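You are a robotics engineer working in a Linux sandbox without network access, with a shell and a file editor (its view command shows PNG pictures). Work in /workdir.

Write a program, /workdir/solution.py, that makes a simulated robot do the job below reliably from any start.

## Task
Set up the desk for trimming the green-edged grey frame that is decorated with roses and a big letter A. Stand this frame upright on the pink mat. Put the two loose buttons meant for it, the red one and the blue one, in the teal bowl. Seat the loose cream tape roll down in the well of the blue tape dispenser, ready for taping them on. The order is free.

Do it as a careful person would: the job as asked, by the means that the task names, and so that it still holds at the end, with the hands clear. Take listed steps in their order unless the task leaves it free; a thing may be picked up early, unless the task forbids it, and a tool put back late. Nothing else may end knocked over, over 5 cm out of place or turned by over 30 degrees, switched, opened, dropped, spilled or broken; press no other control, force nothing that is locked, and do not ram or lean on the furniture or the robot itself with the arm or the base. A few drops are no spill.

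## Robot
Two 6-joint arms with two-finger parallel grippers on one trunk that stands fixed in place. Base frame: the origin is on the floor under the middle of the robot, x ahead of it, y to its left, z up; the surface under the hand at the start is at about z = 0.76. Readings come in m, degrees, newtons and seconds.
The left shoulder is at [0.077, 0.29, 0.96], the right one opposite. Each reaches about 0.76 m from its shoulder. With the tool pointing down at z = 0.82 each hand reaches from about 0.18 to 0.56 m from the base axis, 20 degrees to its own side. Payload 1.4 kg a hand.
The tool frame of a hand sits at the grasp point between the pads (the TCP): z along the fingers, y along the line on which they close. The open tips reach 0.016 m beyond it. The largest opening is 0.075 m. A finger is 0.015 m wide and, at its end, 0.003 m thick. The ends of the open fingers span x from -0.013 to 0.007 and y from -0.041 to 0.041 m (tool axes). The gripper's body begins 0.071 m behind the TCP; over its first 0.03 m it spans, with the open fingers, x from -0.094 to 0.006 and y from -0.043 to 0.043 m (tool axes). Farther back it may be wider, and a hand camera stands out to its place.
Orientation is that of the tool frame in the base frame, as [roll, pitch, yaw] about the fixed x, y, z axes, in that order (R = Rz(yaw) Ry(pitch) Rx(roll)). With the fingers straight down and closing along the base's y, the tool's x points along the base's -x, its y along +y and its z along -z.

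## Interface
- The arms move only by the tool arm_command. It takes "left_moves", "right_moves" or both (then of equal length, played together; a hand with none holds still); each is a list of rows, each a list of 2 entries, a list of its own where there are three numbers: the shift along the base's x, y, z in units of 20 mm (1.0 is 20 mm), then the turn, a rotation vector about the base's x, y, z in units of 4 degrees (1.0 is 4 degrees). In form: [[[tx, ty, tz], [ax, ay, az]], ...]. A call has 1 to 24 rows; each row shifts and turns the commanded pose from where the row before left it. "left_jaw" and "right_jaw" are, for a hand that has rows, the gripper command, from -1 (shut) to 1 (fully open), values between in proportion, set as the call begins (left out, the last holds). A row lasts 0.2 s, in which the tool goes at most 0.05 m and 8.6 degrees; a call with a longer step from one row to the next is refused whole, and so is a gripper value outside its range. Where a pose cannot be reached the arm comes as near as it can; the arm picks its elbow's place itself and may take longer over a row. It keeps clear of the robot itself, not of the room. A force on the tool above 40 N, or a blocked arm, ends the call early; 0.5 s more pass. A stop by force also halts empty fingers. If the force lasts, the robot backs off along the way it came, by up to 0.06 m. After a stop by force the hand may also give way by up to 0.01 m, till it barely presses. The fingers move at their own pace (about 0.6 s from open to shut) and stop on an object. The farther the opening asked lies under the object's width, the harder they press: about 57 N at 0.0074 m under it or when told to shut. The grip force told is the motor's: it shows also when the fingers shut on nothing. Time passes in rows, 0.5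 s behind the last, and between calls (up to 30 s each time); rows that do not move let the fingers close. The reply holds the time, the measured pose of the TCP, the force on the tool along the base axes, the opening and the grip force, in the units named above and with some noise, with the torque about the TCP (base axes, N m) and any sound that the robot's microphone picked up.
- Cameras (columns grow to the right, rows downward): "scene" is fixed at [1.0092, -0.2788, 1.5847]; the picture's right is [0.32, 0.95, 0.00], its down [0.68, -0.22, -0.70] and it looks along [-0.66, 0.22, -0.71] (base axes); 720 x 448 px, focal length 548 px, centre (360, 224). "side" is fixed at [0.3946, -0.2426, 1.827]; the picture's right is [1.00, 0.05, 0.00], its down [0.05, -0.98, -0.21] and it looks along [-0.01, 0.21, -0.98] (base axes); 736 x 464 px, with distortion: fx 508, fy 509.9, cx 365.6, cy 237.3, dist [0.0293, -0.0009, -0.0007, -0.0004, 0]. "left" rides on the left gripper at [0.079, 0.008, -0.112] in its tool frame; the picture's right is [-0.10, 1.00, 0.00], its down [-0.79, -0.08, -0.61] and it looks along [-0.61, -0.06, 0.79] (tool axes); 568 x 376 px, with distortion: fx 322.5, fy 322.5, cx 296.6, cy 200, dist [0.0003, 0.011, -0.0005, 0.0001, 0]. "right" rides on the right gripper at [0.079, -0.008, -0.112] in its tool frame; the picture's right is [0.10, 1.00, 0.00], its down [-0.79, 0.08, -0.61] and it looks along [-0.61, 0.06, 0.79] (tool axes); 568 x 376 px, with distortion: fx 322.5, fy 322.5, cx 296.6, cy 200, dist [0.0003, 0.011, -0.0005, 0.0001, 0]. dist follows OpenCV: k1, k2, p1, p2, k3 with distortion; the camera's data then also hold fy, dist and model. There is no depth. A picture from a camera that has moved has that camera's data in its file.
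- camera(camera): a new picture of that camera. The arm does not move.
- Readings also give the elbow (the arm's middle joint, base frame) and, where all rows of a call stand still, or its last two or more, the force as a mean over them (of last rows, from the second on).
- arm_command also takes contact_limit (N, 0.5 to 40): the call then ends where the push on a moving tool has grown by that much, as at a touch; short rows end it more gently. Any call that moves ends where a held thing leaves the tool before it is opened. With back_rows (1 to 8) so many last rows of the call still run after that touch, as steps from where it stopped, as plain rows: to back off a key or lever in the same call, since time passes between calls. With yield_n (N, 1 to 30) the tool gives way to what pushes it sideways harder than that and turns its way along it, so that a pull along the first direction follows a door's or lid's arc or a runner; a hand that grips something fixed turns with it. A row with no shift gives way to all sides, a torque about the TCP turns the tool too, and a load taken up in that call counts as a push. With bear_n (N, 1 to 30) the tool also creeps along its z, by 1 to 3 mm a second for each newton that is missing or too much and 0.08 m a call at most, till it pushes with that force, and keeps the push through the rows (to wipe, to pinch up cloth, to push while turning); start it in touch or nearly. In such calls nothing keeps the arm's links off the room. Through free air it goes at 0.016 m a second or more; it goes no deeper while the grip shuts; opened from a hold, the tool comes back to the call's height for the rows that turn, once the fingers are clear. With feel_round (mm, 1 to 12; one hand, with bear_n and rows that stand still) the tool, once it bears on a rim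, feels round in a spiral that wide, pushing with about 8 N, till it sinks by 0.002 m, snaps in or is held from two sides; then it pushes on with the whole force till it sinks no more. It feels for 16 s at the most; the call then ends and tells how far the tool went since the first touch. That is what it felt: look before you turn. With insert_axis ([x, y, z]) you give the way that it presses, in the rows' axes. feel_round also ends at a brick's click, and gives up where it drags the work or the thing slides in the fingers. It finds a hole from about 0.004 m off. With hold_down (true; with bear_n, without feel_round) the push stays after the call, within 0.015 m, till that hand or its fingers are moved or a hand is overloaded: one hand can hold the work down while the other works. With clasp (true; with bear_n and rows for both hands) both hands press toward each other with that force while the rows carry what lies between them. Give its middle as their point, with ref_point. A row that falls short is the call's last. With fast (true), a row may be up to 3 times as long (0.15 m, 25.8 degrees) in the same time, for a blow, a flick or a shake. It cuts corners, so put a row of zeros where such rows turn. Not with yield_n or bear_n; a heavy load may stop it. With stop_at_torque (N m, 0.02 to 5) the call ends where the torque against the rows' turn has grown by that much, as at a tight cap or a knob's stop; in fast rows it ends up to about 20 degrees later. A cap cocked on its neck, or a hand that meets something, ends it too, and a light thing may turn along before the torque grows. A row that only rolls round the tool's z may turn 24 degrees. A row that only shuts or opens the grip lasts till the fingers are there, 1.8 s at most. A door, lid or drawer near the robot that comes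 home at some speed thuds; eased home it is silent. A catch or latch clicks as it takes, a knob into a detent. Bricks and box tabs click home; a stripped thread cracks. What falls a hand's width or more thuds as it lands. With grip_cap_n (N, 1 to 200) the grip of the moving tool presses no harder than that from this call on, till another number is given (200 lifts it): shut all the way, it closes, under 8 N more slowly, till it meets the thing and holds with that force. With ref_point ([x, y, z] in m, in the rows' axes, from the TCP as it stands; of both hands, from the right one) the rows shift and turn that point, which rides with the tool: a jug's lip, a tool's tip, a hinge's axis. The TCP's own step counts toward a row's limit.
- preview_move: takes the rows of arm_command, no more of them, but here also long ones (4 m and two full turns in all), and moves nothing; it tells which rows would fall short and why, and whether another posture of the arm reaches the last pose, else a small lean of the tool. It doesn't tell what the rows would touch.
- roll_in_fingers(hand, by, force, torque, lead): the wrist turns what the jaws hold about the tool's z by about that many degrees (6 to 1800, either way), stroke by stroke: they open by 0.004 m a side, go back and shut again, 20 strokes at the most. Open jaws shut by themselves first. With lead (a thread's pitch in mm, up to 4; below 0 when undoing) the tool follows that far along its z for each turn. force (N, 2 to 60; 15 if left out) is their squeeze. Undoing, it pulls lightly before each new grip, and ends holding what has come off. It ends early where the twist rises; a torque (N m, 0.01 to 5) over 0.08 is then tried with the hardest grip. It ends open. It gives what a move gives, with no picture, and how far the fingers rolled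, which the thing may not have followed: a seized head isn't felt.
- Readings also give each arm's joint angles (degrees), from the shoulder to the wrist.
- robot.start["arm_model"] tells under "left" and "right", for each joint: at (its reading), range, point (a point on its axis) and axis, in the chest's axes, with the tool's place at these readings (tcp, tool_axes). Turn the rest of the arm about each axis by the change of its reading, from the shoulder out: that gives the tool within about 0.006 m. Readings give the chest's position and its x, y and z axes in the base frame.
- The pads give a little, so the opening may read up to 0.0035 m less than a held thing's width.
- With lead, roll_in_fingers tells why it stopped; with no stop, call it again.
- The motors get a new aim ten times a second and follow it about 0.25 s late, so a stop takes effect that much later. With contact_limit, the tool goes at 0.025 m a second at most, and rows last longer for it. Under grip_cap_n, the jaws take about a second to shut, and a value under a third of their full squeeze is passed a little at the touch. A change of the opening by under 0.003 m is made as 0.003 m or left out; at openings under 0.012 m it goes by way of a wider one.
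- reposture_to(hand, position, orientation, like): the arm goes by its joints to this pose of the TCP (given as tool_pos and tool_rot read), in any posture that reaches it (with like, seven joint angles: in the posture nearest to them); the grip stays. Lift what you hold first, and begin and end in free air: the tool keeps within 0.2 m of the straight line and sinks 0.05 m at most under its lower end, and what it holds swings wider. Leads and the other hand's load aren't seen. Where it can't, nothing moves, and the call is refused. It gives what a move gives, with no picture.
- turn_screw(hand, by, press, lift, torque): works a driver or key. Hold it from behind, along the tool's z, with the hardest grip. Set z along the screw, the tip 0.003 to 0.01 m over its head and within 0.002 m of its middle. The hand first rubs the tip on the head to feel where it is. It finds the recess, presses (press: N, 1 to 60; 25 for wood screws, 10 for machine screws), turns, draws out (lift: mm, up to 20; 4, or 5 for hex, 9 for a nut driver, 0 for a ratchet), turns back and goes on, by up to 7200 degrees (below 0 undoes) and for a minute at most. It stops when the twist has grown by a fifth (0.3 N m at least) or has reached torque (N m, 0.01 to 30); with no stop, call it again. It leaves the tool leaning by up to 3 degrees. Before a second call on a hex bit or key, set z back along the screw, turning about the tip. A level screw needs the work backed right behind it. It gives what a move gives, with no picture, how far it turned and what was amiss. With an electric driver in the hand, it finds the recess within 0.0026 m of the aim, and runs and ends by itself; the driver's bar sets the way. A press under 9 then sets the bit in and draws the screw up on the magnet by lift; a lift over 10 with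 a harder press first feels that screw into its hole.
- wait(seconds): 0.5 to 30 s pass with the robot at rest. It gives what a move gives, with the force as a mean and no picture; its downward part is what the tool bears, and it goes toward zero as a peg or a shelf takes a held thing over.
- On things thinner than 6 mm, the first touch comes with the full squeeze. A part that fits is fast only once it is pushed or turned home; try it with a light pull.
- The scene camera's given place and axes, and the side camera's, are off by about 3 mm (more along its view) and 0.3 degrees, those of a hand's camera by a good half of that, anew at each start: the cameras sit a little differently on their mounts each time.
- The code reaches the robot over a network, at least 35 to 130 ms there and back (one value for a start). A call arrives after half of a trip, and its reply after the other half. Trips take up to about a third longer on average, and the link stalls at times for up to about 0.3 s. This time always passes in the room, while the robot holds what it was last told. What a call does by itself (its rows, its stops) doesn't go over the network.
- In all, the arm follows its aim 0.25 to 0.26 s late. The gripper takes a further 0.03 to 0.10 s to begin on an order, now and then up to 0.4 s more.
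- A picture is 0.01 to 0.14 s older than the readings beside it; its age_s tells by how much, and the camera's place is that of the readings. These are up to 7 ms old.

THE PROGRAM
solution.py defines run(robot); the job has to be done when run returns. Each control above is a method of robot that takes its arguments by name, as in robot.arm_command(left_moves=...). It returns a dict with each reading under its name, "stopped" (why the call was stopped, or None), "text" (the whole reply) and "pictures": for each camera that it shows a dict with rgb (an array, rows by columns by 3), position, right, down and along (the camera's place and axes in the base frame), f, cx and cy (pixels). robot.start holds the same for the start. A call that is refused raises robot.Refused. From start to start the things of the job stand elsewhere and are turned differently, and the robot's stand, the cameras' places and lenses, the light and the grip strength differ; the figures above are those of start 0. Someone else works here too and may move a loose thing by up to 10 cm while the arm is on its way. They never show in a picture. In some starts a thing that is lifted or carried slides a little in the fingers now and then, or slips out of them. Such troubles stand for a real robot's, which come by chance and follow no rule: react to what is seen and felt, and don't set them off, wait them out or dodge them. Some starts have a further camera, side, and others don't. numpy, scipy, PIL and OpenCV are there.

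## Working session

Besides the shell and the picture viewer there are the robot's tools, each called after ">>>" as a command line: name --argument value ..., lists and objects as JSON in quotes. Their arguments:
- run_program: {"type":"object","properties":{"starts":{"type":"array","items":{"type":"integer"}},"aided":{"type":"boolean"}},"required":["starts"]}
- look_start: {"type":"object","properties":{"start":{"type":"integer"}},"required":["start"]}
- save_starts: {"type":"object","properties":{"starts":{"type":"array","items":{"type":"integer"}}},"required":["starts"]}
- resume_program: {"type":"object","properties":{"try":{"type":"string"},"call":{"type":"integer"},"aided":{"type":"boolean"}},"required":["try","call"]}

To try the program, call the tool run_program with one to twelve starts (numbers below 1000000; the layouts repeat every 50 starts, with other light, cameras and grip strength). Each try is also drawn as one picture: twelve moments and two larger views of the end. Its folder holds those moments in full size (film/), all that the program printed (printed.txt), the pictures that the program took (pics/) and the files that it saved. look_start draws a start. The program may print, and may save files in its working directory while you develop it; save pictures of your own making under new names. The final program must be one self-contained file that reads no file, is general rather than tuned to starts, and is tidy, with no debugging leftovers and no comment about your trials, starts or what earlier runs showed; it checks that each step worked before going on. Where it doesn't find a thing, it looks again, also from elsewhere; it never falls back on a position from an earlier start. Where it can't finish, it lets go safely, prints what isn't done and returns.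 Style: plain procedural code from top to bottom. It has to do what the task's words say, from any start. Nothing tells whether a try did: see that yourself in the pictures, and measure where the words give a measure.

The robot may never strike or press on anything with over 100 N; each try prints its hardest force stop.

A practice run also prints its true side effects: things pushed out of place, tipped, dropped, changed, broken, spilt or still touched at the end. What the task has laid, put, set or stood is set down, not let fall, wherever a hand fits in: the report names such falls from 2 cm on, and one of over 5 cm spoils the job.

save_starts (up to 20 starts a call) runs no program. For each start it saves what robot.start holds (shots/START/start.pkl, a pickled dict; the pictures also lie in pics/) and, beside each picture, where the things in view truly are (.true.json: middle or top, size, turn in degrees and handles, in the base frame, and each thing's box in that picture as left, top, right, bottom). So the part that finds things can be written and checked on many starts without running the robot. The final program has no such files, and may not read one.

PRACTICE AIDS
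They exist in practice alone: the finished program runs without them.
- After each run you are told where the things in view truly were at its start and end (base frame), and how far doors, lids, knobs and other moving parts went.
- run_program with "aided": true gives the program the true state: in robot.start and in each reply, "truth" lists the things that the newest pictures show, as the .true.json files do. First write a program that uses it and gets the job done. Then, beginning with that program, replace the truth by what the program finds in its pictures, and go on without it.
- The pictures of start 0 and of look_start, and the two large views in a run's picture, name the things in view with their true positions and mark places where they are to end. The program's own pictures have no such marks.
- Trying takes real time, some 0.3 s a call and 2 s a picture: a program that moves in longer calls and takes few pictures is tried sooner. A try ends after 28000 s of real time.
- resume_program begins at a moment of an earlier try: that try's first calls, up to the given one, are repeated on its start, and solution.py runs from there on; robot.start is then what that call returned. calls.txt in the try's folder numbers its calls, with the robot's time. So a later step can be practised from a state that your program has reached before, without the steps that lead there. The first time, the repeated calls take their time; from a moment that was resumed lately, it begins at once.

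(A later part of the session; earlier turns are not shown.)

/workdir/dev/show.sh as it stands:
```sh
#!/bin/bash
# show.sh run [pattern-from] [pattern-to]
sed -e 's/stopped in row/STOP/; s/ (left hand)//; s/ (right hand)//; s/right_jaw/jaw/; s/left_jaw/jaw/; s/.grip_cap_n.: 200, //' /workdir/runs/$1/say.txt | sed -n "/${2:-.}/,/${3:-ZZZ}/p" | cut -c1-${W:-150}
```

```bash
cd /workdir/dev; ./show.sh 013_start3 | grep -v '^  ' | grep -v '^step\|^down\|^refit\|^regauge\|^TRIAL' | cut -c1-110; ./show.sh 013_start3 | grep -v '^  ' | head -48 | cut -c1-70
```

```text
over [-1.5 -0.  88.5] true [-1. -1. 89.] strip [0.816, 0.816] [0.5, -0.01]
near [-1.5 -0.2 67.5] 5.6 51.0 true [-1. -1. 67.] strip [0.816, 0.816] [0.5, -0.01]
END False [ 0.5 -1.5 56.8] true [ 1. -2. 57.] strip [0.814, 0.816] [0.5, -0.01]
over [-0.6  0.  88.4] true [-1. -1. 89.] strip [0.816, 0.816] [0.5, -0.01]
near [-0.6  0.4 63. ] 5.5 51.0 true [ 0. -1. 64.] strip [0.814, 0.816] [0.5, -0.01]
END False [-0.4 -2.  57.3] true [ 0. -2. 57.] strip [0.812, 0.816] [0.5, -0.01]
over [-0.3 -0.7 85.3] true [ 0. -1. 86.] strip [0.816, 0.816] [0.5, -0.01]
near [-0.8  0.8 67.2] 5.4 51.0 true [ 0.  0. 67.] strip [0.815, 0.816] [0.5, -0.01]
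END False [ 1.2 -0.5 56.8] true [ 1. -2. 57.] strip [0.814, 0.817] [0.5, -0.01]
over [-1.  -0.1 84.7] true [-1. -2. 85.] strip [0.815, 0.816] [0.5, -0.01]
near [-0.7 -0.2 63.5] 5.4 51.0 true [-1. -2. 63.] strip [0.812, 0.816] [0.5, -0.01]
END False [-0.1 -0.6 56.4] true [ 0. -2. 57.] strip [0.811, 0.816] [0.5, -0.01]
over [-1.4  1.2 89.8] true [-1.  1. 90.] strip [0.816, 0.816] [0.5, -0.01]
near [-0.9 -0.4 65.9] 5.2 51.0 true [ 0. -1. 66.] strip [0.815, 0.816] [0.5, -0.01]
END True [-0.5 -0.1 52.3] true [ 0. -1. 53.] strip [0.81, 0.816] [0.5, -0.01]
over [-0.7  0.2 83. ] true [ 0. -1. 83.] strip [0.816, 0.816] [0.5, -0.01]
near [-1.5 -0.2 66.6] 5.5 51.0 true [-1. -1. 66.] strip [0.815, 0.816] [0.5, -0.01]
END False [-1.1 -1.2 56.4] true [ 0. -2. 57.] strip [0.811, 0.816] [0.5, -0.01]
over [-1.7  0.6 88.5] true [-1.  0. 88.] strip [0.816, 0.816] [0.5, -0.01]
near [-0.2 -0.6 64.7] 5.3 51.0 true [ 1. -1. 64.] strip [0.813, 0.816] [0.5, -0.01]
END False [ 0.2 -2.1 57.8] true [ 2. -2. 59.] strip [0.816, 0.816] [0.5, -0.01]
over [-0.5 -0.6 83.6] true [ 0. -2. 84.] strip [0.816, 0.816] [0.5, -0.01]
END False [ 3.1 -1.6 79.6] true [ 3. -3. 81.] strip [0.816, 0.816] [0.5, -0.01]
over [-0.4 -0.7 86.1] true [-1. -2. 86.] strip [0.816, 0.816] [0.5, -0.01]
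END False [-0.1 -0.4 80. ] true [-1. -3. 80.] strip [0.816, 0.816] [0.5, -0.01]
over [-1.6  0.3 89.6] true [-1.  0. 90.] strip [0.816, 0.816] [0.5, -0.01]
near [-1.3  0.4 66.7] 5.1 51.0 true [ 0. -1. 67.] strip [0.816, 0.816] [0.5, -0.01]
END False [-0.4 -0.1 54.4] true [ 1. -1. 54.] strip [0.811, 0.816] [0.5, -0.01]
TRIAL 0 0
refit dispenser [503.1  -9.5 788. ] yaw -1 err [3.1 0.5 0. ] -0.9 [1.3
regauge roll [506.3  -7.5 850.5] yaw 90 err [ 3.3  1.5 -0.5] -0.5 [1.2
step [ 1.5 -0.7 97.3] true [ 0. -3. 98.] strip [0.816, 0.816] [0.5, -0
step [-0.1 -1.  89.5] true [-1. -4. 90.] strip [0.816, 0.816] [0.5, -0
step [-2.9  1.1 87.9] true [-3.  0. 89.] strip [0.816, 0.816] [0.5, -0
step [-1.3  0.1 88.5] true [-1. -1. 89.] strip [0.816, 0.816] [0.5, -0
over [-1.5 -0.  88.5] true [-1. -1. 89.] strip [0.816, 0.816] [0.5, -0
step [ 0.2 -1.2 80. ] true [ 0. -2. 80.] strip [0.816, 0.816] [0.5, -0
step [ 0.5  0.1 70.3] true [ 0. -1. 71.] strip [0.816, 0.816] [0.5, -0
step [-0.8  1.1 68. ] true [-1.  0. 68.] strip [0.816, 0.816] [0.5, -0
step [-1.7 -0.4 67.6] true [-1. -1. 67.] strip [0.816, 0.816] [0.5, -0
near [-1.5 -0.2 67.5] 5.6 51.0 true [-1. -1. 67.] strip [0.816, 0.816]
step [-0.9 -0.6 63.3] true [ 0. -1. 63.] strip [0.814, 0.816] [0.5, -0
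step [ 0.5 -1.5 56.8] true [ 1. -2. 57.] strip [0.814, 0.816] [0.5, -0
down [ 0.5 -1.5 56.8] true [ 1. -2. 57.] strip [0.814, 0.816] [0.5, -0
END False [ 0.5 -1.5 56.8] true [ 1. -2. 57.] strip [0.814, 0.816] [0.
TRIAL 0 0
refit dispenser [502.7  -9.4 788. ] yaw -1 err [2.7 0.6 0. ] -1.0 [1.3
regauge roll [510.7  -9.2 856.2] yaw 90 err [2.7 1.8 0.2] 0.4 [1.26 1.
step [-2.2 -0.8 92.1] true [-2. -1. 92.] strip [0.816, 0.816] [0.5, -0
step [-0.7 -0.  88.3] true [-1. -1. 89.] strip [0.816, 0.816] [0.5, -0
over [-0.6  0.  88.4] true [-1. -1. 89.] strip [0.816, 0.816] [0.5, -0
step [-0.9  0.4 78.1] true [-1. -1. 79.] strip [0.816, 0.816] [0.5, -0
step [-0.9 -0.8 73.1] true [-1. -2. 74.] strip [0.816, 0.816] [0.5, -0
step [-1.3  1.1 64.2] true [-2.  0. 65.] strip [0.813, 0.816] [0.5, -0
step [-2.  -0.3 64.7] true [-2. -1. 65.] strip [0.813, 0.816] [0.5, -0
step [-0.4  0.7 63.1] true [ 0. -1. 64.] strip [0.814, 0.816] [0.5, -0
near [-0.6  0.4 63. ] 5.5 51.0 true [ 0. -1. 64.] strip [0.814, 0.816]
step [-0.8 -0.6 63.1] true [ 0. -1. 63.] strip [0.814, 0.816] [0.5, -0
step [-0.4 -2.  57.3] true [ 0. -2. 57.] strip [0.812, 0.816] [0.5, -0
down [-0.4 -2.  57.3] true [ 0. -2. 57.] strip [0.812, 0.816] [0.5, -0
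END False [-0.4 -2.  57.3] true [ 0. -2. 57.] strip [0.812, 0.816] [0.
TRIAL 0 0
refit dispenser [503.   -8.8 788. ] yaw -1 err [3.  1.2 0. ] -0.6 [1.4
regauge roll [507.7 -12.4 854.1] yaw 88 err [2.7 1.6 0.1] 0.5 [1.29 1.
step [ 0.6 -0.3 99.3] true [  1.  -1. 100.] strip [0.816, 0.816] [0.5,
step [-0.5 -0.4 84.9] true [ 0. -1. 86.] strip [0.816, 0.816] [0.5, -0
over [-0.3 -0.7 85.3] true [ 0. -1. 86.] strip [0.816, 0.816] [0.5, -0
step [-1.7  0.9 75.6] true [-2.  1. 76.] strip [0.816, 0.816] [0.5, -0
step [ 0.3  0.2 73.3] true [ 0.  0. 74.] strip [0.816, 0.816] [0.5, -0
step [-1.2  0.7 68. ] true [-1.  1. 68.] strip [0.816, 0.816] [0.5, -0
step [-1.5  1.1 67.3] true [-1.  1. 68.] strip [0.816, 0.816] [0.5, -0
step [-2.4  0.4 66.4] true [-1.  0. 67.] strip [0.815, 0.816] [0.5, -0
step [-0.9  0.7 67.3] true [ 0.  0. 67.] strip [0.815, 0.816] [0.5, -0
near [-0.8  0.8 67.2] 5.4 51.0 true [ 0.  0. 67.] strip [0.815, 0.816]
step [ 0.6 -1.4 63.4] true [ 2. -1. 64.] strip [0.815, 0.816] [0.5, -0
step [ 1.2 -0.5 56.8] true [ 1. -2. 57.] strip [0.814, 0.817] [0.5, -0
```

```bash
cd /workdir/dev; wc -l src/*.py; cat src/p1.py
```

```text
  281 src/p1.py
  233 src/p2.py
  260 src/p3.py
   63 src/p4.py
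   25 src/p4a.py
  228 src/p5.py
  452 src/p6.py
 1542 total
"""Stand the decorated frame on the pink mat, seat the tape roll, put two buttons in the bowl.

Places are kept in the frame of the scene camera. Each picture of a hand's camera is laid onto the
wood grain that this camera sees, which tells where the hand truly is. Things are found by fitting
simple models of their colours and edges to the pictures.
"""
import cv2
import numpy as np
from scipy import ndimage
from scipy.spatial import cKDTree
from scipy.spatial.transform import Rotation

DESK = 0.76
X, Y, Z = np.eye(3)
SIDE = {"left": 1.0, "right": -1.0}
OTHER = {"left": "right", "right": "left"}
state = {}
arms = {}
things = {}
rng = np.random.default_rng(0)


# ---------------------------------------------------------------- geometry

def unit(v):
    return v / np.linalg.norm(v, axis=-1, keepdims=True)


def pose(rotation=np.eye(3), place=(0.0, 0.0, 0.0)):
    """4 x 4 poses from rotations and places, with any leading axes."""
    shape = np.broadcast_shapes(np.shape(rotation)[:-2], np.shape(place)[:-1])
    T = np.zeros(shape + (4, 4))
    T[..., :3, :3], T[..., :3, 3], T[..., 3, 3] = rotation, place, 1
    return T


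def shift(by):
    return pose(place=by)


def twist(x):
    """Poses from a shift (m) and a rotation vector (rad)."""
    x = np.asarray(x, float)
    rotation = Rotation.from_rotvec(x.reshape(-1, 6)[:, 3:]).as_matrix()
    return pose(rotation.reshape(x.shape[:-1] + (3, 3)), x[..., :3])


def untwist(T):
    turns = Rotation.from_matrix(T[..., :3, :3].reshape(-1, 3, 3)).as_rotvec()
    return np.concatenate([T[..., :3, 3], turns.reshape(T.shape[:-2] + (3,))], -1)


def turn(axis, degrees):
    vector = np.radians(degrees)[..., None] * axis
    return twist(np.concatenate([0 * vector, vector], -1))


def inverse(T):
    rotation = np.swapaxes(T[..., :3, :3], -1, -2)
    return pose(rotation, -(rotation @ T[..., :3, 3:])[..., 0])


def difference(T, base):
    """The shift and the rotation vector, in base axes, that lead from the pose base to T."""
    return np.concatenate([T[..., :3, 3] - base[:3, 3], untwist(T @ inverse(base))[..., 3:]], -1)


def carry(T, points):
    return points @ np.swapaxes(T[..., :3, :3], -1, -2) + T[..., None, :3, 3]


def standing(x, y, yaw):
    return shift(np.stack(np.broadcast_arrays(x, y, DESK), -1)) @ turn(Z, yaw)


def block(*axes):
    return np.stack(np.meshgrid(*axes, indexing="ij"), -1).reshape(-1, len(axes))


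def span(low, high, step):
    return np.linspace(low, high, int(round((high - low) / step)) + 1)


# ---------------------------------------------------------------- the arms

UPPER_ARM, FOREARM, WRIST, HAND, CRANK, BEND = 0.264, 0.2522, 0.0739, 0.1664, 0.044, np.radians(13.76)
LOW = np.array([-148.0, -88, 24, -88, 2, -118])
HIGH = np.array([173.0, 118, 175, 88, 178, 118])
PARK = np.array([-50.0, -10, 80, 80, 90, 0])


def arm_plane(azimuth, pitch):
    """A direction in the arm's upright plane, pitched from straight up, and that plane's normal."""
    out = np.stack([np.cos(azimuth), np.sin(azimuth), 0 * azimuth], -1)
    return np.sin(pitch)[..., None] * out + np.cos(pitch)[..., None] * Z, np.cross(Z, out)


def shoulder(hand):
    return np.array([0.06, 0.3 * SIDE[hand], 0.96])


def chain(hand, q):
    """Tool pose, elbow and wrist at the joint angles q."""
    side, q = SIDE[hand], np.radians(q)
    azimuth, pitch = -side * q[..., 0], q[..., 1:4].sum(-1)
    along, normal = arm_plane(azimuth, pitch)
    across = np.cross(normal, along)
    elbow = shoulder(hand) + 0.02 * np.cross(normal, Z) + UPPER_ARM * arm_plane(azimuth, q[..., 1])[0]
    wrist = elbow + FOREARM * arm_plane(azimuth, q[..., 1] + q[..., 2] - BEND)[0]
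    swing, roll = side * (q[..., 4:5] - np.pi / 2), -side * q[..., 5:6]
    z = np.cos(swing) * along + np.sin(swing) * normal
    x = np.cos(roll) * across + np.sin(roll) * np.cross(z, across)
    tool = pose(np.stack([x, np.cross(z, x), z], -1), wrist + WRIST * along + HAND * z + CRANK * x)
    return tool, elbow, wrist


def solve_joints(hand, T):
    """Joint angles for the tool pose T, NaN where it is out of reach."""
    side, x, z = SIDE[hand], T[..., :3, 0], T[..., :3, 2]
    v = T[..., :3, 3] - HAND * z - CRANK * x - shoulder(hand)
    azimuth = np.arctan2(v[..., 1], v[..., 0])
    pitch = np.arctan2(z[..., 0] * np.cos(azimuth) + z[..., 1] * np.sin(azimuth), z[..., 2]) % (2 * np.pi)
    along, normal = arm_plane(azimuth, pitch)
    across = np.cross(normal, along)
    out, up = np.hypot(v[..., 0], v[..., 1]) - 0.02 - WRIST * np.sin(pitch), v[..., 2] - WRIST * np.cos(pitch)
    cosine = (out**2 + up**2 - UPPER_ARM**2 - FOREARM**2) / (2 * UPPER_ARM * FOREARM)
    elbow = np.arccos(np.where(np.abs(cosine) < 1, cosine, np.nan))
    lift = np.arctan2(out, up) - np.arctan2(FOREARM * np.sin(elbow), UPPER_ARM + FOREARM * np.cos(elbow))
    swing = np.arcsin(np.clip((z * normal).sum(-1), -1, 1))
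    roll = np.arctan2((x * np.cross(z, across)).sum(-1), (x * across).sum(-1))
    return np.degrees(np.stack([-side * azimuth, lift, elbow + BEND, pitch - lift - elbow - BEND,
                                np.pi / 2 + side * swing, -side * roll], -1))


def margin(q):
    """Degrees left to the nearest joint limit."""
    return np.nan_to_num(np.minimum(q - LOW, HIGH - q).min(-1), nan=-99.0)


# How far an arm may lie off its readings: six joint offsets, a twist of the whole arm about the
# middle of the desk, and a twist of the tool that holds only near the present posture.
ERROR_SPREAD = np.array([1.5, 1.5, 2, 3, 2.5, 2] + [0.007] * 2 + [0.004] + [0.007] * 3 + [0.0015] * 3 + [0.005] * 3)
MIDDLE = shift([0.45, 0, DESK])


def true_pose(hand, q, error=None):
    error = arms[hand]["error"] if error is None else error
    whole = MIDDLE @ twist(error[..., 6:12]) @ inverse(MIDDLE)
    return whole @ chain(hand, q + error[..., :6])[0] @ twist(error[..., 12:])


def joints_for(hand, T):
    """The joint readings at which the tool truly has the pose T."""
    error = arms[hand]["error"]
    whole = MIDDLE @ twist(error[6:12]) @ inverse(MIDDLE)
    return solve_joints(hand, inverse(whole) @ T @ inverse(twist(error[12:]))) - error[:6]


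def joints(hand):
    return np.array(state["reply"][hand + "_joint angles"])[[0, 1, 3, 4, 5, 6]]


def tool(hand):
    return true_pose(hand, joints(hand))


def gap(hand):
    return state["reply"][hand + "_finger_gap"]


def send(hand, aims, **options):
    """Play a list of joint aims as rows. False if the arm did not get through them."""
    arm = arms[hand]
    for first in range(0, len(aims), 24):
        part = aims[first:first + 24]
        T = chain(hand, np.vstack([arm["aim"], part]))[0]
        shifts = np.diff(T[:, :3, 3], axis=0) / 0.02
        turns = np.degrees(untwist(T[1:] @ inverse(T[:-1]))[:, 3:]) / 4
        rows = np.stack([shifts, turns], 1).tolist()
        state["reply"] = state["robot"].arm_command(**{hand + "_moves": rows}, **options)
        arm["aim"] = part[-1]
        if state["reply"]["stopped"] or np.abs(joints(hand) - arm["aim"]).max() > 7:
            arm["aim"], arm["drag"] = joints(hand), np.zeros(6)
            return False
    return True


def friction(q):
    """Degrees by which the joints trail their aims; the shoulder trails more as it reaches out."""
    return np.array([0.2, 0.48 + 0.007 * max(q[1], 0), 0.33, 0.33, 0.35, 0.3])


def follow(hand, path, speed, exact=False):
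    """Go through these joint readings, easing in and out and leading each joint by its friction.

    With exact, whatever else now lies between aim and reading is taken to last.
    """
    arm = arms[hand]
    path = np.vstack([joints(hand), path])
    path = np.vstack([np.linspace(a, b, 12, endpoint=False) for a, b in zip(path, path[1:])] + [path[-1]])
    offset, drags = arm["aim"] - path[0] - arm["drag"], [arm["drag"]]
    for q, change in zip(path, np.diff(path, axis=0)):
        drags.append(np.clip(drags[-1] + 3 * change, -friction(q), friction(q)))
    aims = path + drags + offset * np.linspace(1, float(exact), len(path))[:, None]
    T = chain(hand, aims)[0]
    steps = untwist(inverse(T[:-1]) @ T[1:])
    length = np.maximum(np.linalg.norm(steps[:, :3], axis=1), 0.33 * np.linalg.norm(steps[:, 3:], axis=1))
    done = np.r_[0, np.cumsum(length + 1e-9)]
    count = int(done[-1] / (0.2 * speed)) + 3
    pace = np.minimum(np.minimum(np.arange(count), np.arange(count)[::-1]) + 1, 3)
    marks = np.r_[np.cumsum(pace) / pace.sum(), 1] * done[-1]
    arm["drag"] = drags[-1]
    return send(hand, np.stack([np.interp(marks, done, column) for column in aims.T], 1))


def line(hand, start, end, count=6):
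    """Joint readings along the straight way between two tool poses."""
    part = np.linspace(0, 1, count + 1)[1:, None]
    T = start @ twist(part * untwist(inverse(start) @ end))
    return joints_for(hand, T)


def slide(hand, end, speed=0.05, exact=True):
    path = line(hand, tool(hand), end)
    return margin(path).min() > -3 and follow(hand, np.clip(path, LOW - 3, HIGH), speed, exact)


def trim(hand, goal, tolerance, tries=5):
    """Correct the tool's pose. A small miss across the desk is left to the wrist, which sticks least."""
    for _ in range(tries):
        q, T = joints(hand), tool(hand)
        miss = difference(goal, T)
        if np.linalg.norm(miss * [1, 1, 1, 0.08, 0.08, 0.12]) > tolerance + 0.0045:
            moved = slide(hand, goal)
        elif np.hypot(*miss[:2]) > tolerance:
            wrist = np.eye(6)[3:5]
            slope = (true_pose(hand, q + wrist) - T)[:, :3, 3] * [1, 1, 0.3]
            moved = follow(hand, [q + 0.75 * (miss[:3] * [1, 1, 0.3]) @ np.linalg.pinv(slope) @ wrist], 0.05, exact=True)
        else:
            break
        if not moved:
            break
    return np.linalg.norm(difference(goal, tool(hand))[:3]) < tolerance + 0.006


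def sink(hand, goal, beyond=0.0):
    """Lower the tool in short steps to the goal's place, and up to beyond further, till it bears on something.

    Gives the height over the goal at which it ends.
    """
    lowest, lag = goal[2, 3] - beyond, 0.0
    for _ in range(12):
        T = tool(hand)
        height = max(T[2, 3] - 0.01, lowest)
        if T[2, 3] < lowest + 0.0015 or not slide(hand, pose(T[:3, :3], np.r_[goal[:2, 3], height]), 0.04):
            break
        lag += tool(hand)[2, 3] - height
        if lag > 0.012 or (lag > 0.003 and state["reply"][hand + "_contact_force"][2] > 3.8):
            break
    return tool(hand)[2, 3] - goal[2, 3]


def steer(hand, place, point=np.zeros(3), gain=0.8):
    """Take a point that rides with the tool to the height of a place, and most of the way toward it across the desk.

    The arm only goes straight down or up. The rest is left to the wrist, which sticks least.
    """
    q, T = joints(hand), tool(hand)
    ways = np.vstack([(solve_joints(hand, shift(-0.004 * Z) @ chain(hand, q)[0]) - q), np.eye(6)[3:5]])
    here = carry(T, point[None])[0]
    slope = carry(true_pose(hand, q + ways), point[None])[:, 0] - here
    amounts = np.linalg.solve(slope @ slope.T + 0.0006**2 * np.diag([0, 1, 1]), slope @ ((place - here) * [gain, gain, 1]))
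    amounts[0] *= place[2] < here[2] - 0.001
    return follow(hand, [q + amounts @ ways], 0.04, exact=True)


def set_fingers(hand, opening, rows=1, **options):
    options[hand + "_jaw"] = float(np.clip(opening / 0.0375 - 1, -1, 1))
    return send(hand, np.tile(arms[hand]["aim"], (rows, 1)), **options)
```

```bash
cd /workdir/dev; cat src/p6.py
```

```text
# ---------------------------------------------------------------- keeping track of the things

SURVEY = np.array([[-24.0, -10, 97, 75, 56, 108], [42, 10, 72, 82, 100, 30], [36, -28, 109, 74, 117, -96]])
LIKELY, SURE = 0.85, 1.1


def note(*words):
    pass


def fit_here(name, pictures):
    return refine(MODELS[name], pictures, things[name], [0.004, 0.004, 0, 0, 0, 0.05 * (len(MODELS[name]["yaws"]) > 1)])


def fit_on_desk(name, pictures, around, reach):
    taken = np.vstack([state["clutter"]] + [body(other) for other in things if other != name])
    return search(MODELS[name], pictures, around, reach, taken[taken[:, 2] < DESK + 0.024], keep=3 if reach[0] < 0.2 else 6)


def fit_at_home(name, pictures):
    """The best fit of a button in the bowl, or of the roll seated in the dispenser or caught higher up in it."""
    if name != "roll":
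        return search(MODELS[name], pictures, things["bowl"][:2, 3], (0.024, 0.024), rest=shift(0.007 * Z))
    under = things["dispenser"] @ turn(Z, 90.0) @ shift(-ROLL_RADIUS * Z)
    caught, score = refine(MODELS["roll"], pictures, under @ shift(0.057 * Z), [0.001, 0.004, 0.002, 0, 0, 0.02])
    return best_of([refine(SEATED_ROLL, pictures, under @ shift(SEAT * Z), [0.001, 0.001, 0.0005, 0, 0, 0.01]),
                    (caught, score + 0.2)])


def done(name):
    if name not in things or HOME[name] not in [None, *things]:
        return False
    T = things[name]
    if name == "frame":
        return "mat" in state and T[2, 2] > 0.95 and room(state["mat"], carry(T, FEET * 0.9)).min() > 0
    place = carry(inverse(things[HOME[name]]) @ T, np.array([ROLL_RADIUS * Z]))[0]
    if name == "roll":
        return np.hypot(*place[:2]) < 0.006 and place[2] < SEAT + 0.008
    return np.hypot(*place[:2]) < 0.036


def put_away(name):
    return HOME.get(name) is not None and done(name)


def find(name, pictures):
    """Look for a thing all over the desk, at its goal and at its last place. Forget it if it is nowhere."""
    fits = [fit_on_desk(name, pictures, *([(0.53, 0.0), (0.36, 0.52)] if state["mapped"] else [(0.47, 0.0), (0.32, 0.52)]))]
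    if HOME.get(name) in things:
        T, score = fit_at_home(name, pictures)
        fits.append((T, score + (0.35 if done(name) else -0.3)))
    if name in things and not put_away(name):
        T, score = fit_here(name, pictures)
        fits.append((T, score + 0.2))
    things[name], score = best_of(fits)
    note("find", name, things[name], [fit[1] for fit in fits])
    if score < SURE:
        del things[name]


def refit(name, pictures, close=True):
    """Follow a thing with new pictures. False if they show it neither at its place nor near it.

    Unless they are close views, they only tell whether someone has moved it.
    """
    here = there = fit_here(name, pictures)
    if here[1] < (1.45 if close else SURE):
        there = fit_on_desk(name, pictures, things[name][:2, 3], (0.125, 0.125))
    moved = there[1] > max(SURE, here[1] + (0.15 if close else 0.4))
    if close or moved or here[1] < SURE:
        note("refit", name, (there if moved else here)[0], [here[1], there[1]], moved)
    if moved or (close and here[1] > LIKELY):
        things[name] = (there if moved else here)[0]
    return moved or here[1] > LIKELY


def moved_since(before):
    return any(np.abs(carry(before[name], MODELS[name]["body"]) - body(name)).max() > 0.015 for name in before if name in things)


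def watch(fixed, *busy):
    """Check with the fixed cameras' pictures whether the things at rest are where they were."""
    for name in things:
        if name not in busy and not put_away(name) and not resting_on(name):
            refit(name, fixed, close=False)


def park(hand):
    return np.abs(joints(hand) - PARK).max() < 3 or travel(hand, PARK, 0.2)


def map_grain():
    """Take the scene camera's view of the desk as the map, and lay the side camera's onto it."""
    scene = look("scene")
    state["fixed"]["scene"] = scene["pose"]
    add_to_map(scene)
    if "side" in state["robot"].start["pictures"]:
        side = look("side")
        if register(side, np.array([0.006] * 3 + [0.01] * 3)) is not None:
            state["fixed"]["side"] = side["pose"]
            add_to_map(side)


def survey(wander=0.0):
    """Look the desk over with all cameras, and find everything anew."""
    first, pictures = not state["fixed"], []
    for hand in SIDE:
        park(hand)
    if first:
        map_grain()
        for hand in SIDE:
            pictures.append(unpack(state["robot"].start["pictures"][hand]))
            place_hand_picture(hand, pictures[-1])
    for hand in SIDE:
        for q in SURVEY + wander * rng.normal(size=SURVEY.shape) * [12, 4, 4, 2, 8, 15]:
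            if travel(hand, q.clip(LOW + 4, HIGH - 4), 0.2):
                pictures.append(look(hand))
        park(hand)
    pictures = [picture for picture in pictures if picture["placed"]]
    for picture in pictures if first else ():
        add_to_map(picture)
    pictures += fixed_views()
    if not state["mapped"]:
        state["clutter"] = state["clutter"][:0]
    for name in MODELS:
        find(name, pictures)
    if things and not state["mapped"]:
        state["mapped"] = map_desk(pictures) and len(things) == len(MODELS)


# ---------------------------------------------------------------- taking and placing

def holding(hand):
    return hand in state["held"] and WIDTH[state["held"][hand][0]][0] < gap(hand) < WIDTH[state["held"][hand][0]][1]


def close_view(hand):
    """A picture from the hand once the arm has come to rest, which takes longer when it is stretched."""
    send(hand, np.tile(arms[hand]["aim"], (5 if joints(hand)[2] < 50 else 1, 1)))
    return look(hand)


def approach(plan):
    """Bring the open fingers round the thing. False if the plan no longer holds."""
    name, hand, before = plan["name"], plan["hand"], dict(things)

    def target():
        return things[name] @ plan["skew"] @ plan["hold"]

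    def as_planned(fixed):
        if not refit(name, [close_view(hand)] + (fixed if name == "frame" else [])):
            del things[name]
        return name in things and not moved_since(before)

    set_fingers(hand, OPENING[name])
    if not travel(hand, joints_for(hand, target() @ BACK)):
        return False
    fixed = fixed_views()
    watch(fixed, name)
    if not as_planned(fixed):
        return False
    hover = shift(0.009 * (name != "frame") * Z)
    if not (slide(hand, hover @ target() @ shift(-0.028 * Z), exact=False) and slide(hand, hover @ target(), 0.04)):
        return False
    if not as_planned(fixed_views() if name == "frame" else []):
        return False
    if name == "frame":
        return trim(hand, target(), 0.003)
    for _ in range(3):
        trim(hand, hover @ target(), 0.002 if name == "roll" else 0.0015)
        height = sink(hand, target(), 0.0 if name == "roll" else 0.005)
        miss = (inverse(target()) @ tool(hand))[:3, 3]
        note("down", height, miss)
        if height < 0.0035 and abs(miss[0]) < 0.004 and (name != "roll" or height > -0.004):
            return True
    return False


def regauge(hand, pictures):
    """Measure how the frame or the roll sits in the fingers, where it may have slid."""
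    name, grip = state["held"][hand]
    T = pictures[0]["pose"] @ inverse(arms[hand]["mount"])
    sway = [0.04, 0.04, 0.04] if name == "frame" else [0.015, 0, 0.015]
    firm = refine(MODELS[name], pictures, T @ grip, np.r_[0.0007, 0.0015, 0.0007, sway], T)
    slid = refine(MODELS[name], pictures, T @ grip, np.r_[0.006, 0.0015, 0.006, sway * np.array([1, 3, 1])], T)
    fit, score = slid if slid[1] > firm[1] + 0.08 else firm
    note("regauge", name, fit, [firm[1], slid[1]], untwist(inverse(T) @ fit @ inverse(grip)))
    if score > 0.7:
        state["held"][hand] = name, inverse(T) @ fit
    return score > 0.7


def take(plan):
    name, hand = plan["name"], plan["hand"]
    if not approach(plan):
        return False
    set_fingers(hand, 0.0, 2, grip_cap_n=200)
    grip = inverse(tool(hand)) @ things[name] @ plan["skew"]
    state["held"][hand] = name, shift(-(grip @ plan["hold"])[1, 3] * Y) @ grip
    note("took", name, hand)
    return holding(hand) and slide(hand, lift(name) @ tool(hand), 0.06) and holding(hand)


def tool_for(hand, place):
    return place @ inverse(state["held"][hand][1])


def new_place(plan, places, costs):
    """Give the plan the best of the places for the thing as it is held now. False if none will do."""
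    if not len(places):
        return False
    hold = inverse(state["held"][plan["hand"]][1])
    (plan["place"],), (score,) = best_places(plan["hand"], plan["name"], hold[None], places, costs)
    return score > -50


def bring(plan):
    """Carry the held thing over its place, choosing a new one if things were moved meanwhile. Gives views from there."""
    name, hand = plan["name"], plan["hand"]
    home = HOME[name] if plan["final"] else None
    for _ in range(3):
        before = {other: things[other] for other in things if other != name}
        over = lift(name) @ plan["place"]
        ways = [joints_for(hand, T) for T in (tool_for(hand, over), over @ plan["hold"])]
        if not any(margin(q) > -1 and travel(hand, q, 0.13) for q in ways) or not holding(hand):
            return None
        pictures = [close_view(hand)] + fixed_views()
        held = carry(tool(hand) @ state["held"][hand][1], MODELS[name]["body"])
        unhidden = [without(picture, held) for picture in pictures]
        watch(unhidden[1:], name, home)
        if home and not refit(home, unhidden[:1] if home == "dispenser" else unhidden):
            if not refit(home, unhidden[1:], close=False) or not moved_since(before):
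                del things[home]
                return None
        if not moved_since(before):
            if home:
                plan["place"] = things[home] @ inverse(before[home]) @ plan["place"]
            return pictures
        if not new_place(plan, *(goals(name) if plan["final"] else free_places(name))):
            return None
    return None


def back_off(hand):
    for away in (tool(hand) @ BACK, tool(hand) @ shift(-0.035 * Z), shift(0.04 * Z) @ tool(hand)):
        if margin(line(hand, tool(hand), away)).min() > -3:
            return slide(hand, away, exact=False)
    return False


def let_go(hand, opening):
    """Open the fingers and draw them back along their length. Where they are hemmed in, open them a little higher."""
    name, grip = state["held"].pop(hand)
    for _ in range(4):
        things[name] = tool(hand) @ grip
        set_fingers(hand, opening, 2)
        if gap(hand) > opening - 0.005:
            break
        set_fingers(hand, 0.0, 2)
        slide(hand, shift(0.006 * Z) @ tool(hand))
    back_off(hand)


def set_down(plan):
    """Stand the held thing on the desk or the mat."""
    name, hand = plan["name"], plan["hand"]
    pictures = bring(plan)
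    if not pictures:
        return False
    if "button" not in name:
        regauge(hand, pictures)
    place = plan["place"]
    trim(hand, tool_for(hand, shift(0.014 * Z) @ place), 0.003)
    height = sink(hand, tool_for(hand, place), 0.004)
    note("down", height)
    if not holding(hand) or height > 0.016:
        return False
    let_go(hand, OPENING[name])
    T = things[name]
    things[name] = shift((place[2, 3] - DESK) * Z) @ standing(T[0, 3], T[1, 3], np.degrees(np.arctan2(T[1, 0], T[0, 0])))
    if not refit(name, [close_view(hand)] + fixed_views()):
        del things[name]
    return name in things


def drop_in_bowl(plan):
    name, hand = plan["name"], plan["hand"]
    if not bring(plan):
        return False
    trim(hand, tool_for(hand, shift(0.035 * Z) @ plan["place"]), 0.003)
    height = sink(hand, tool_for(hand, plan["place"]))
    note("down", height)
    if not holding(hand) or height > 0.012:
        return False
    let_go(hand, gap(hand) + 0.011)
    things[name], score = fit_at_home(name, [close_view(hand)] + fixed_views())
    note("in bowl", name, things[name], [score])
    if score < LIKELY:
        del things[name]
    return name in things


def axle(hand):
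    """Where the middle of the held roll lies in the dispenser's axes."""
    return carry(inverse(things["dispenser"]) @ tool(hand) @ state["held"][hand][1], np.array([ROLL_RADIUS * Z]))[0]


def feel_in(plan, along, across):
    """Lower the roll into the well and its axle into the slots, aiming a little off by along and across.

    The fingers' ends stay over the walls. Where the roll brushes the tape that lies out to the cutter, it only goes down.
    """
    hand = plan["hand"]
    middle = carry(state["held"][hand][1], np.array([ROLL_RADIUS * Z]))[0]

    def lower_to(height, gain=0.8):
        steer(hand, carry(things["dispenser"], np.array([[along, across, height]]))[0], middle, gain)
        note("step", axle(hand))

    def centre(tolerance):
        for _ in range(4):
            close_view(hand)
            if np.hypot(*axle(hand)[:2] - [along, across]) < tolerance:
                break
            lower_to(axle(hand)[2])

    trim(hand, tool_for(hand, shift((0.1 - RELEASE) * Z) @ plan["place"]), 0.003)
    for height in (0.094, 0.087):
        lower_to(height)
    centre(0.0012)
    note("over", axle(hand))
    for height in (0.079, 0.072):
        lower_to(height)
    if axle(hand)[2] > 0.077:
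        return False
    lower_to(0.068)
    centre(0.0009)
    tips = carry(tool(hand), block([-0.005, 0.007], [0.0], [0.016]))[:, 2].min() - DESK - axle(hand)[2]
    depth = np.clip(WALL_TOP + 0.005 - tips, RELEASE, WALL_TOP - 0.004)
    note("near", axle(hand), tips, depth)
    lower_to(0.061, 0.5)
    lower_to(depth, 0.0)
    note("down", axle(hand))
    return axle(hand)[2] < WALL_TOP - 0.0015


def seat_roll(plan):
    hand = plan["hand"]
    for along in (-0.001, -0.003, 0.001, -0.001):
        pictures = bring(plan)
        if not pictures:
            return False
        regauge(hand, pictures)
        if feel_in(plan, along) and holding(hand):
            let_go(hand, 0.036)
            things["roll"], score = fit_at_home("roll", [close_view(hand)] + fixed_views())
            note("seated", "roll", things["roll"], [score])
            if score < SURE:
                del things["roll"]
            return done("roll")
        note("blocked", axle(hand))
        slide(hand, shift((0.1 - axle(hand)[2]) * Z) @ tool(hand), exact=False)
    return False


def free_hand(plan):
    """After a setback: set down what the hand still holds, open it and draw it back."""
    name, hand = plan["name"], plan["hand"]
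    plan = dict(plan, final=False)
    for _ in range(2):
        if holding(hand):
            things[name] = tool(hand) @ state["held"][hand][1]
            if new_place(plan, *free_places(name)):
                set_down(plan)
    if holding(hand):
        held = carry(tool(hand) @ state["held"][hand][1], MODELS[name]["body"])
        sink(hand, shift((DESK - held[:, 2].min()) * Z) @ tool(hand))
    if hand in state["held"]:
        let_go(hand, OPENING[name])
        del things[name]
    elif tool(hand)[2, 3] < DESK + 0.2:
        back_off(hand)


# ---------------------------------------------------------------- the job

JOBS = {"roll": "the tape roll is not seated in the dispenser", "frame": "the frame does not stand on the mat",
        "red button": "the red button is not in the bowl", "blue button": "the blue button is not in the bowl"}


def next_plan(names):
    """An easy move of one of the things to its goal, else the best move there is, perhaps to a stopover."""
    plans = []
    for name in names:
        plan = plan_move(name, *goals(name))
        if plan and plan["score"] > 5:
            return dict(plan, final=True)
        plans += [dict(plan, final=True)] if plan else []
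    for name in names:
        plan = plan_move(name, *stopovers(name))
        plans += [dict(plan, final=False, score=plan["score"] / 2 - 1 - state["stopovers"].count(name))] if plan else []
    return max(plans, key=lambda plan: plan["score"], default=None)


def carry_out(plan):
    if not park(OTHER[plan["hand"]]) or not take(plan):
        return False
    if not plan["final"]:
        state["stopovers"].append(plan["name"])
    if plan["name"] == "frame" or not plan["final"]:
        return set_down(plan)
    return seat_roll(plan) if plan["name"] == "roll" else drop_in_bowl(plan)


def begin(robot):
    things.clear()
    state.clear()
    state.update(robot=robot, reply=robot.start, fixed={}, held={}, setbacks=0, stopovers=[], mapped=False,
                 clutter=np.zeros((0, 3)), aside=np.ones(PLAN.shape[:2]))
    state["map"], state["weight"] = np.zeros((2,) + GRID.shape[:2], np.float32)
    for hand in SIDE:
        read = pose(Rotation.from_euler("xyz", robot.start[hand + "_tool_rot"], degrees=True).as_matrix(),
                    robot.start[hand + "_tool_pos"])
        arms[hand] = {"aim": joints(hand), "drag": np.zeros(6), "seen_at": joints(hand), "error": np.zeros(18),
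                      "doubt": np.diag(ERROR_SPREAD**2),
                      "mount": inverse(read) @ unpack(robot.start["pictures"][hand])["pose"]}


def run(robot):
    begin(robot)
    surveys = 0
    for _ in range(30):
        open_jobs = [name for name in JOBS if not done(name)]
        plan = None
        if len(things) == len(MODELS) or surveys > 1:
            plan = next_plan([name for name in open_jobs if name in things and HOME[name] in [None, *things] and "mat" in state])
        if plan:
            note("plan", plan)
            surveys = 0
            if not carry_out(plan):
                note("setback")
                state["setbacks"] += 1
                free_hand(plan)
        elif surveys < (3 if open_jobs else 1):
            survey(wander=float(surveys > 0))
            surveys += 1
        else:
            break
    for hand in SIDE:
        park(hand)
    left = [JOBS[name] for name in JOBS if not done(name)]
    print("Not done: " + "; ".join(left) + "." if left else "Done.")
```

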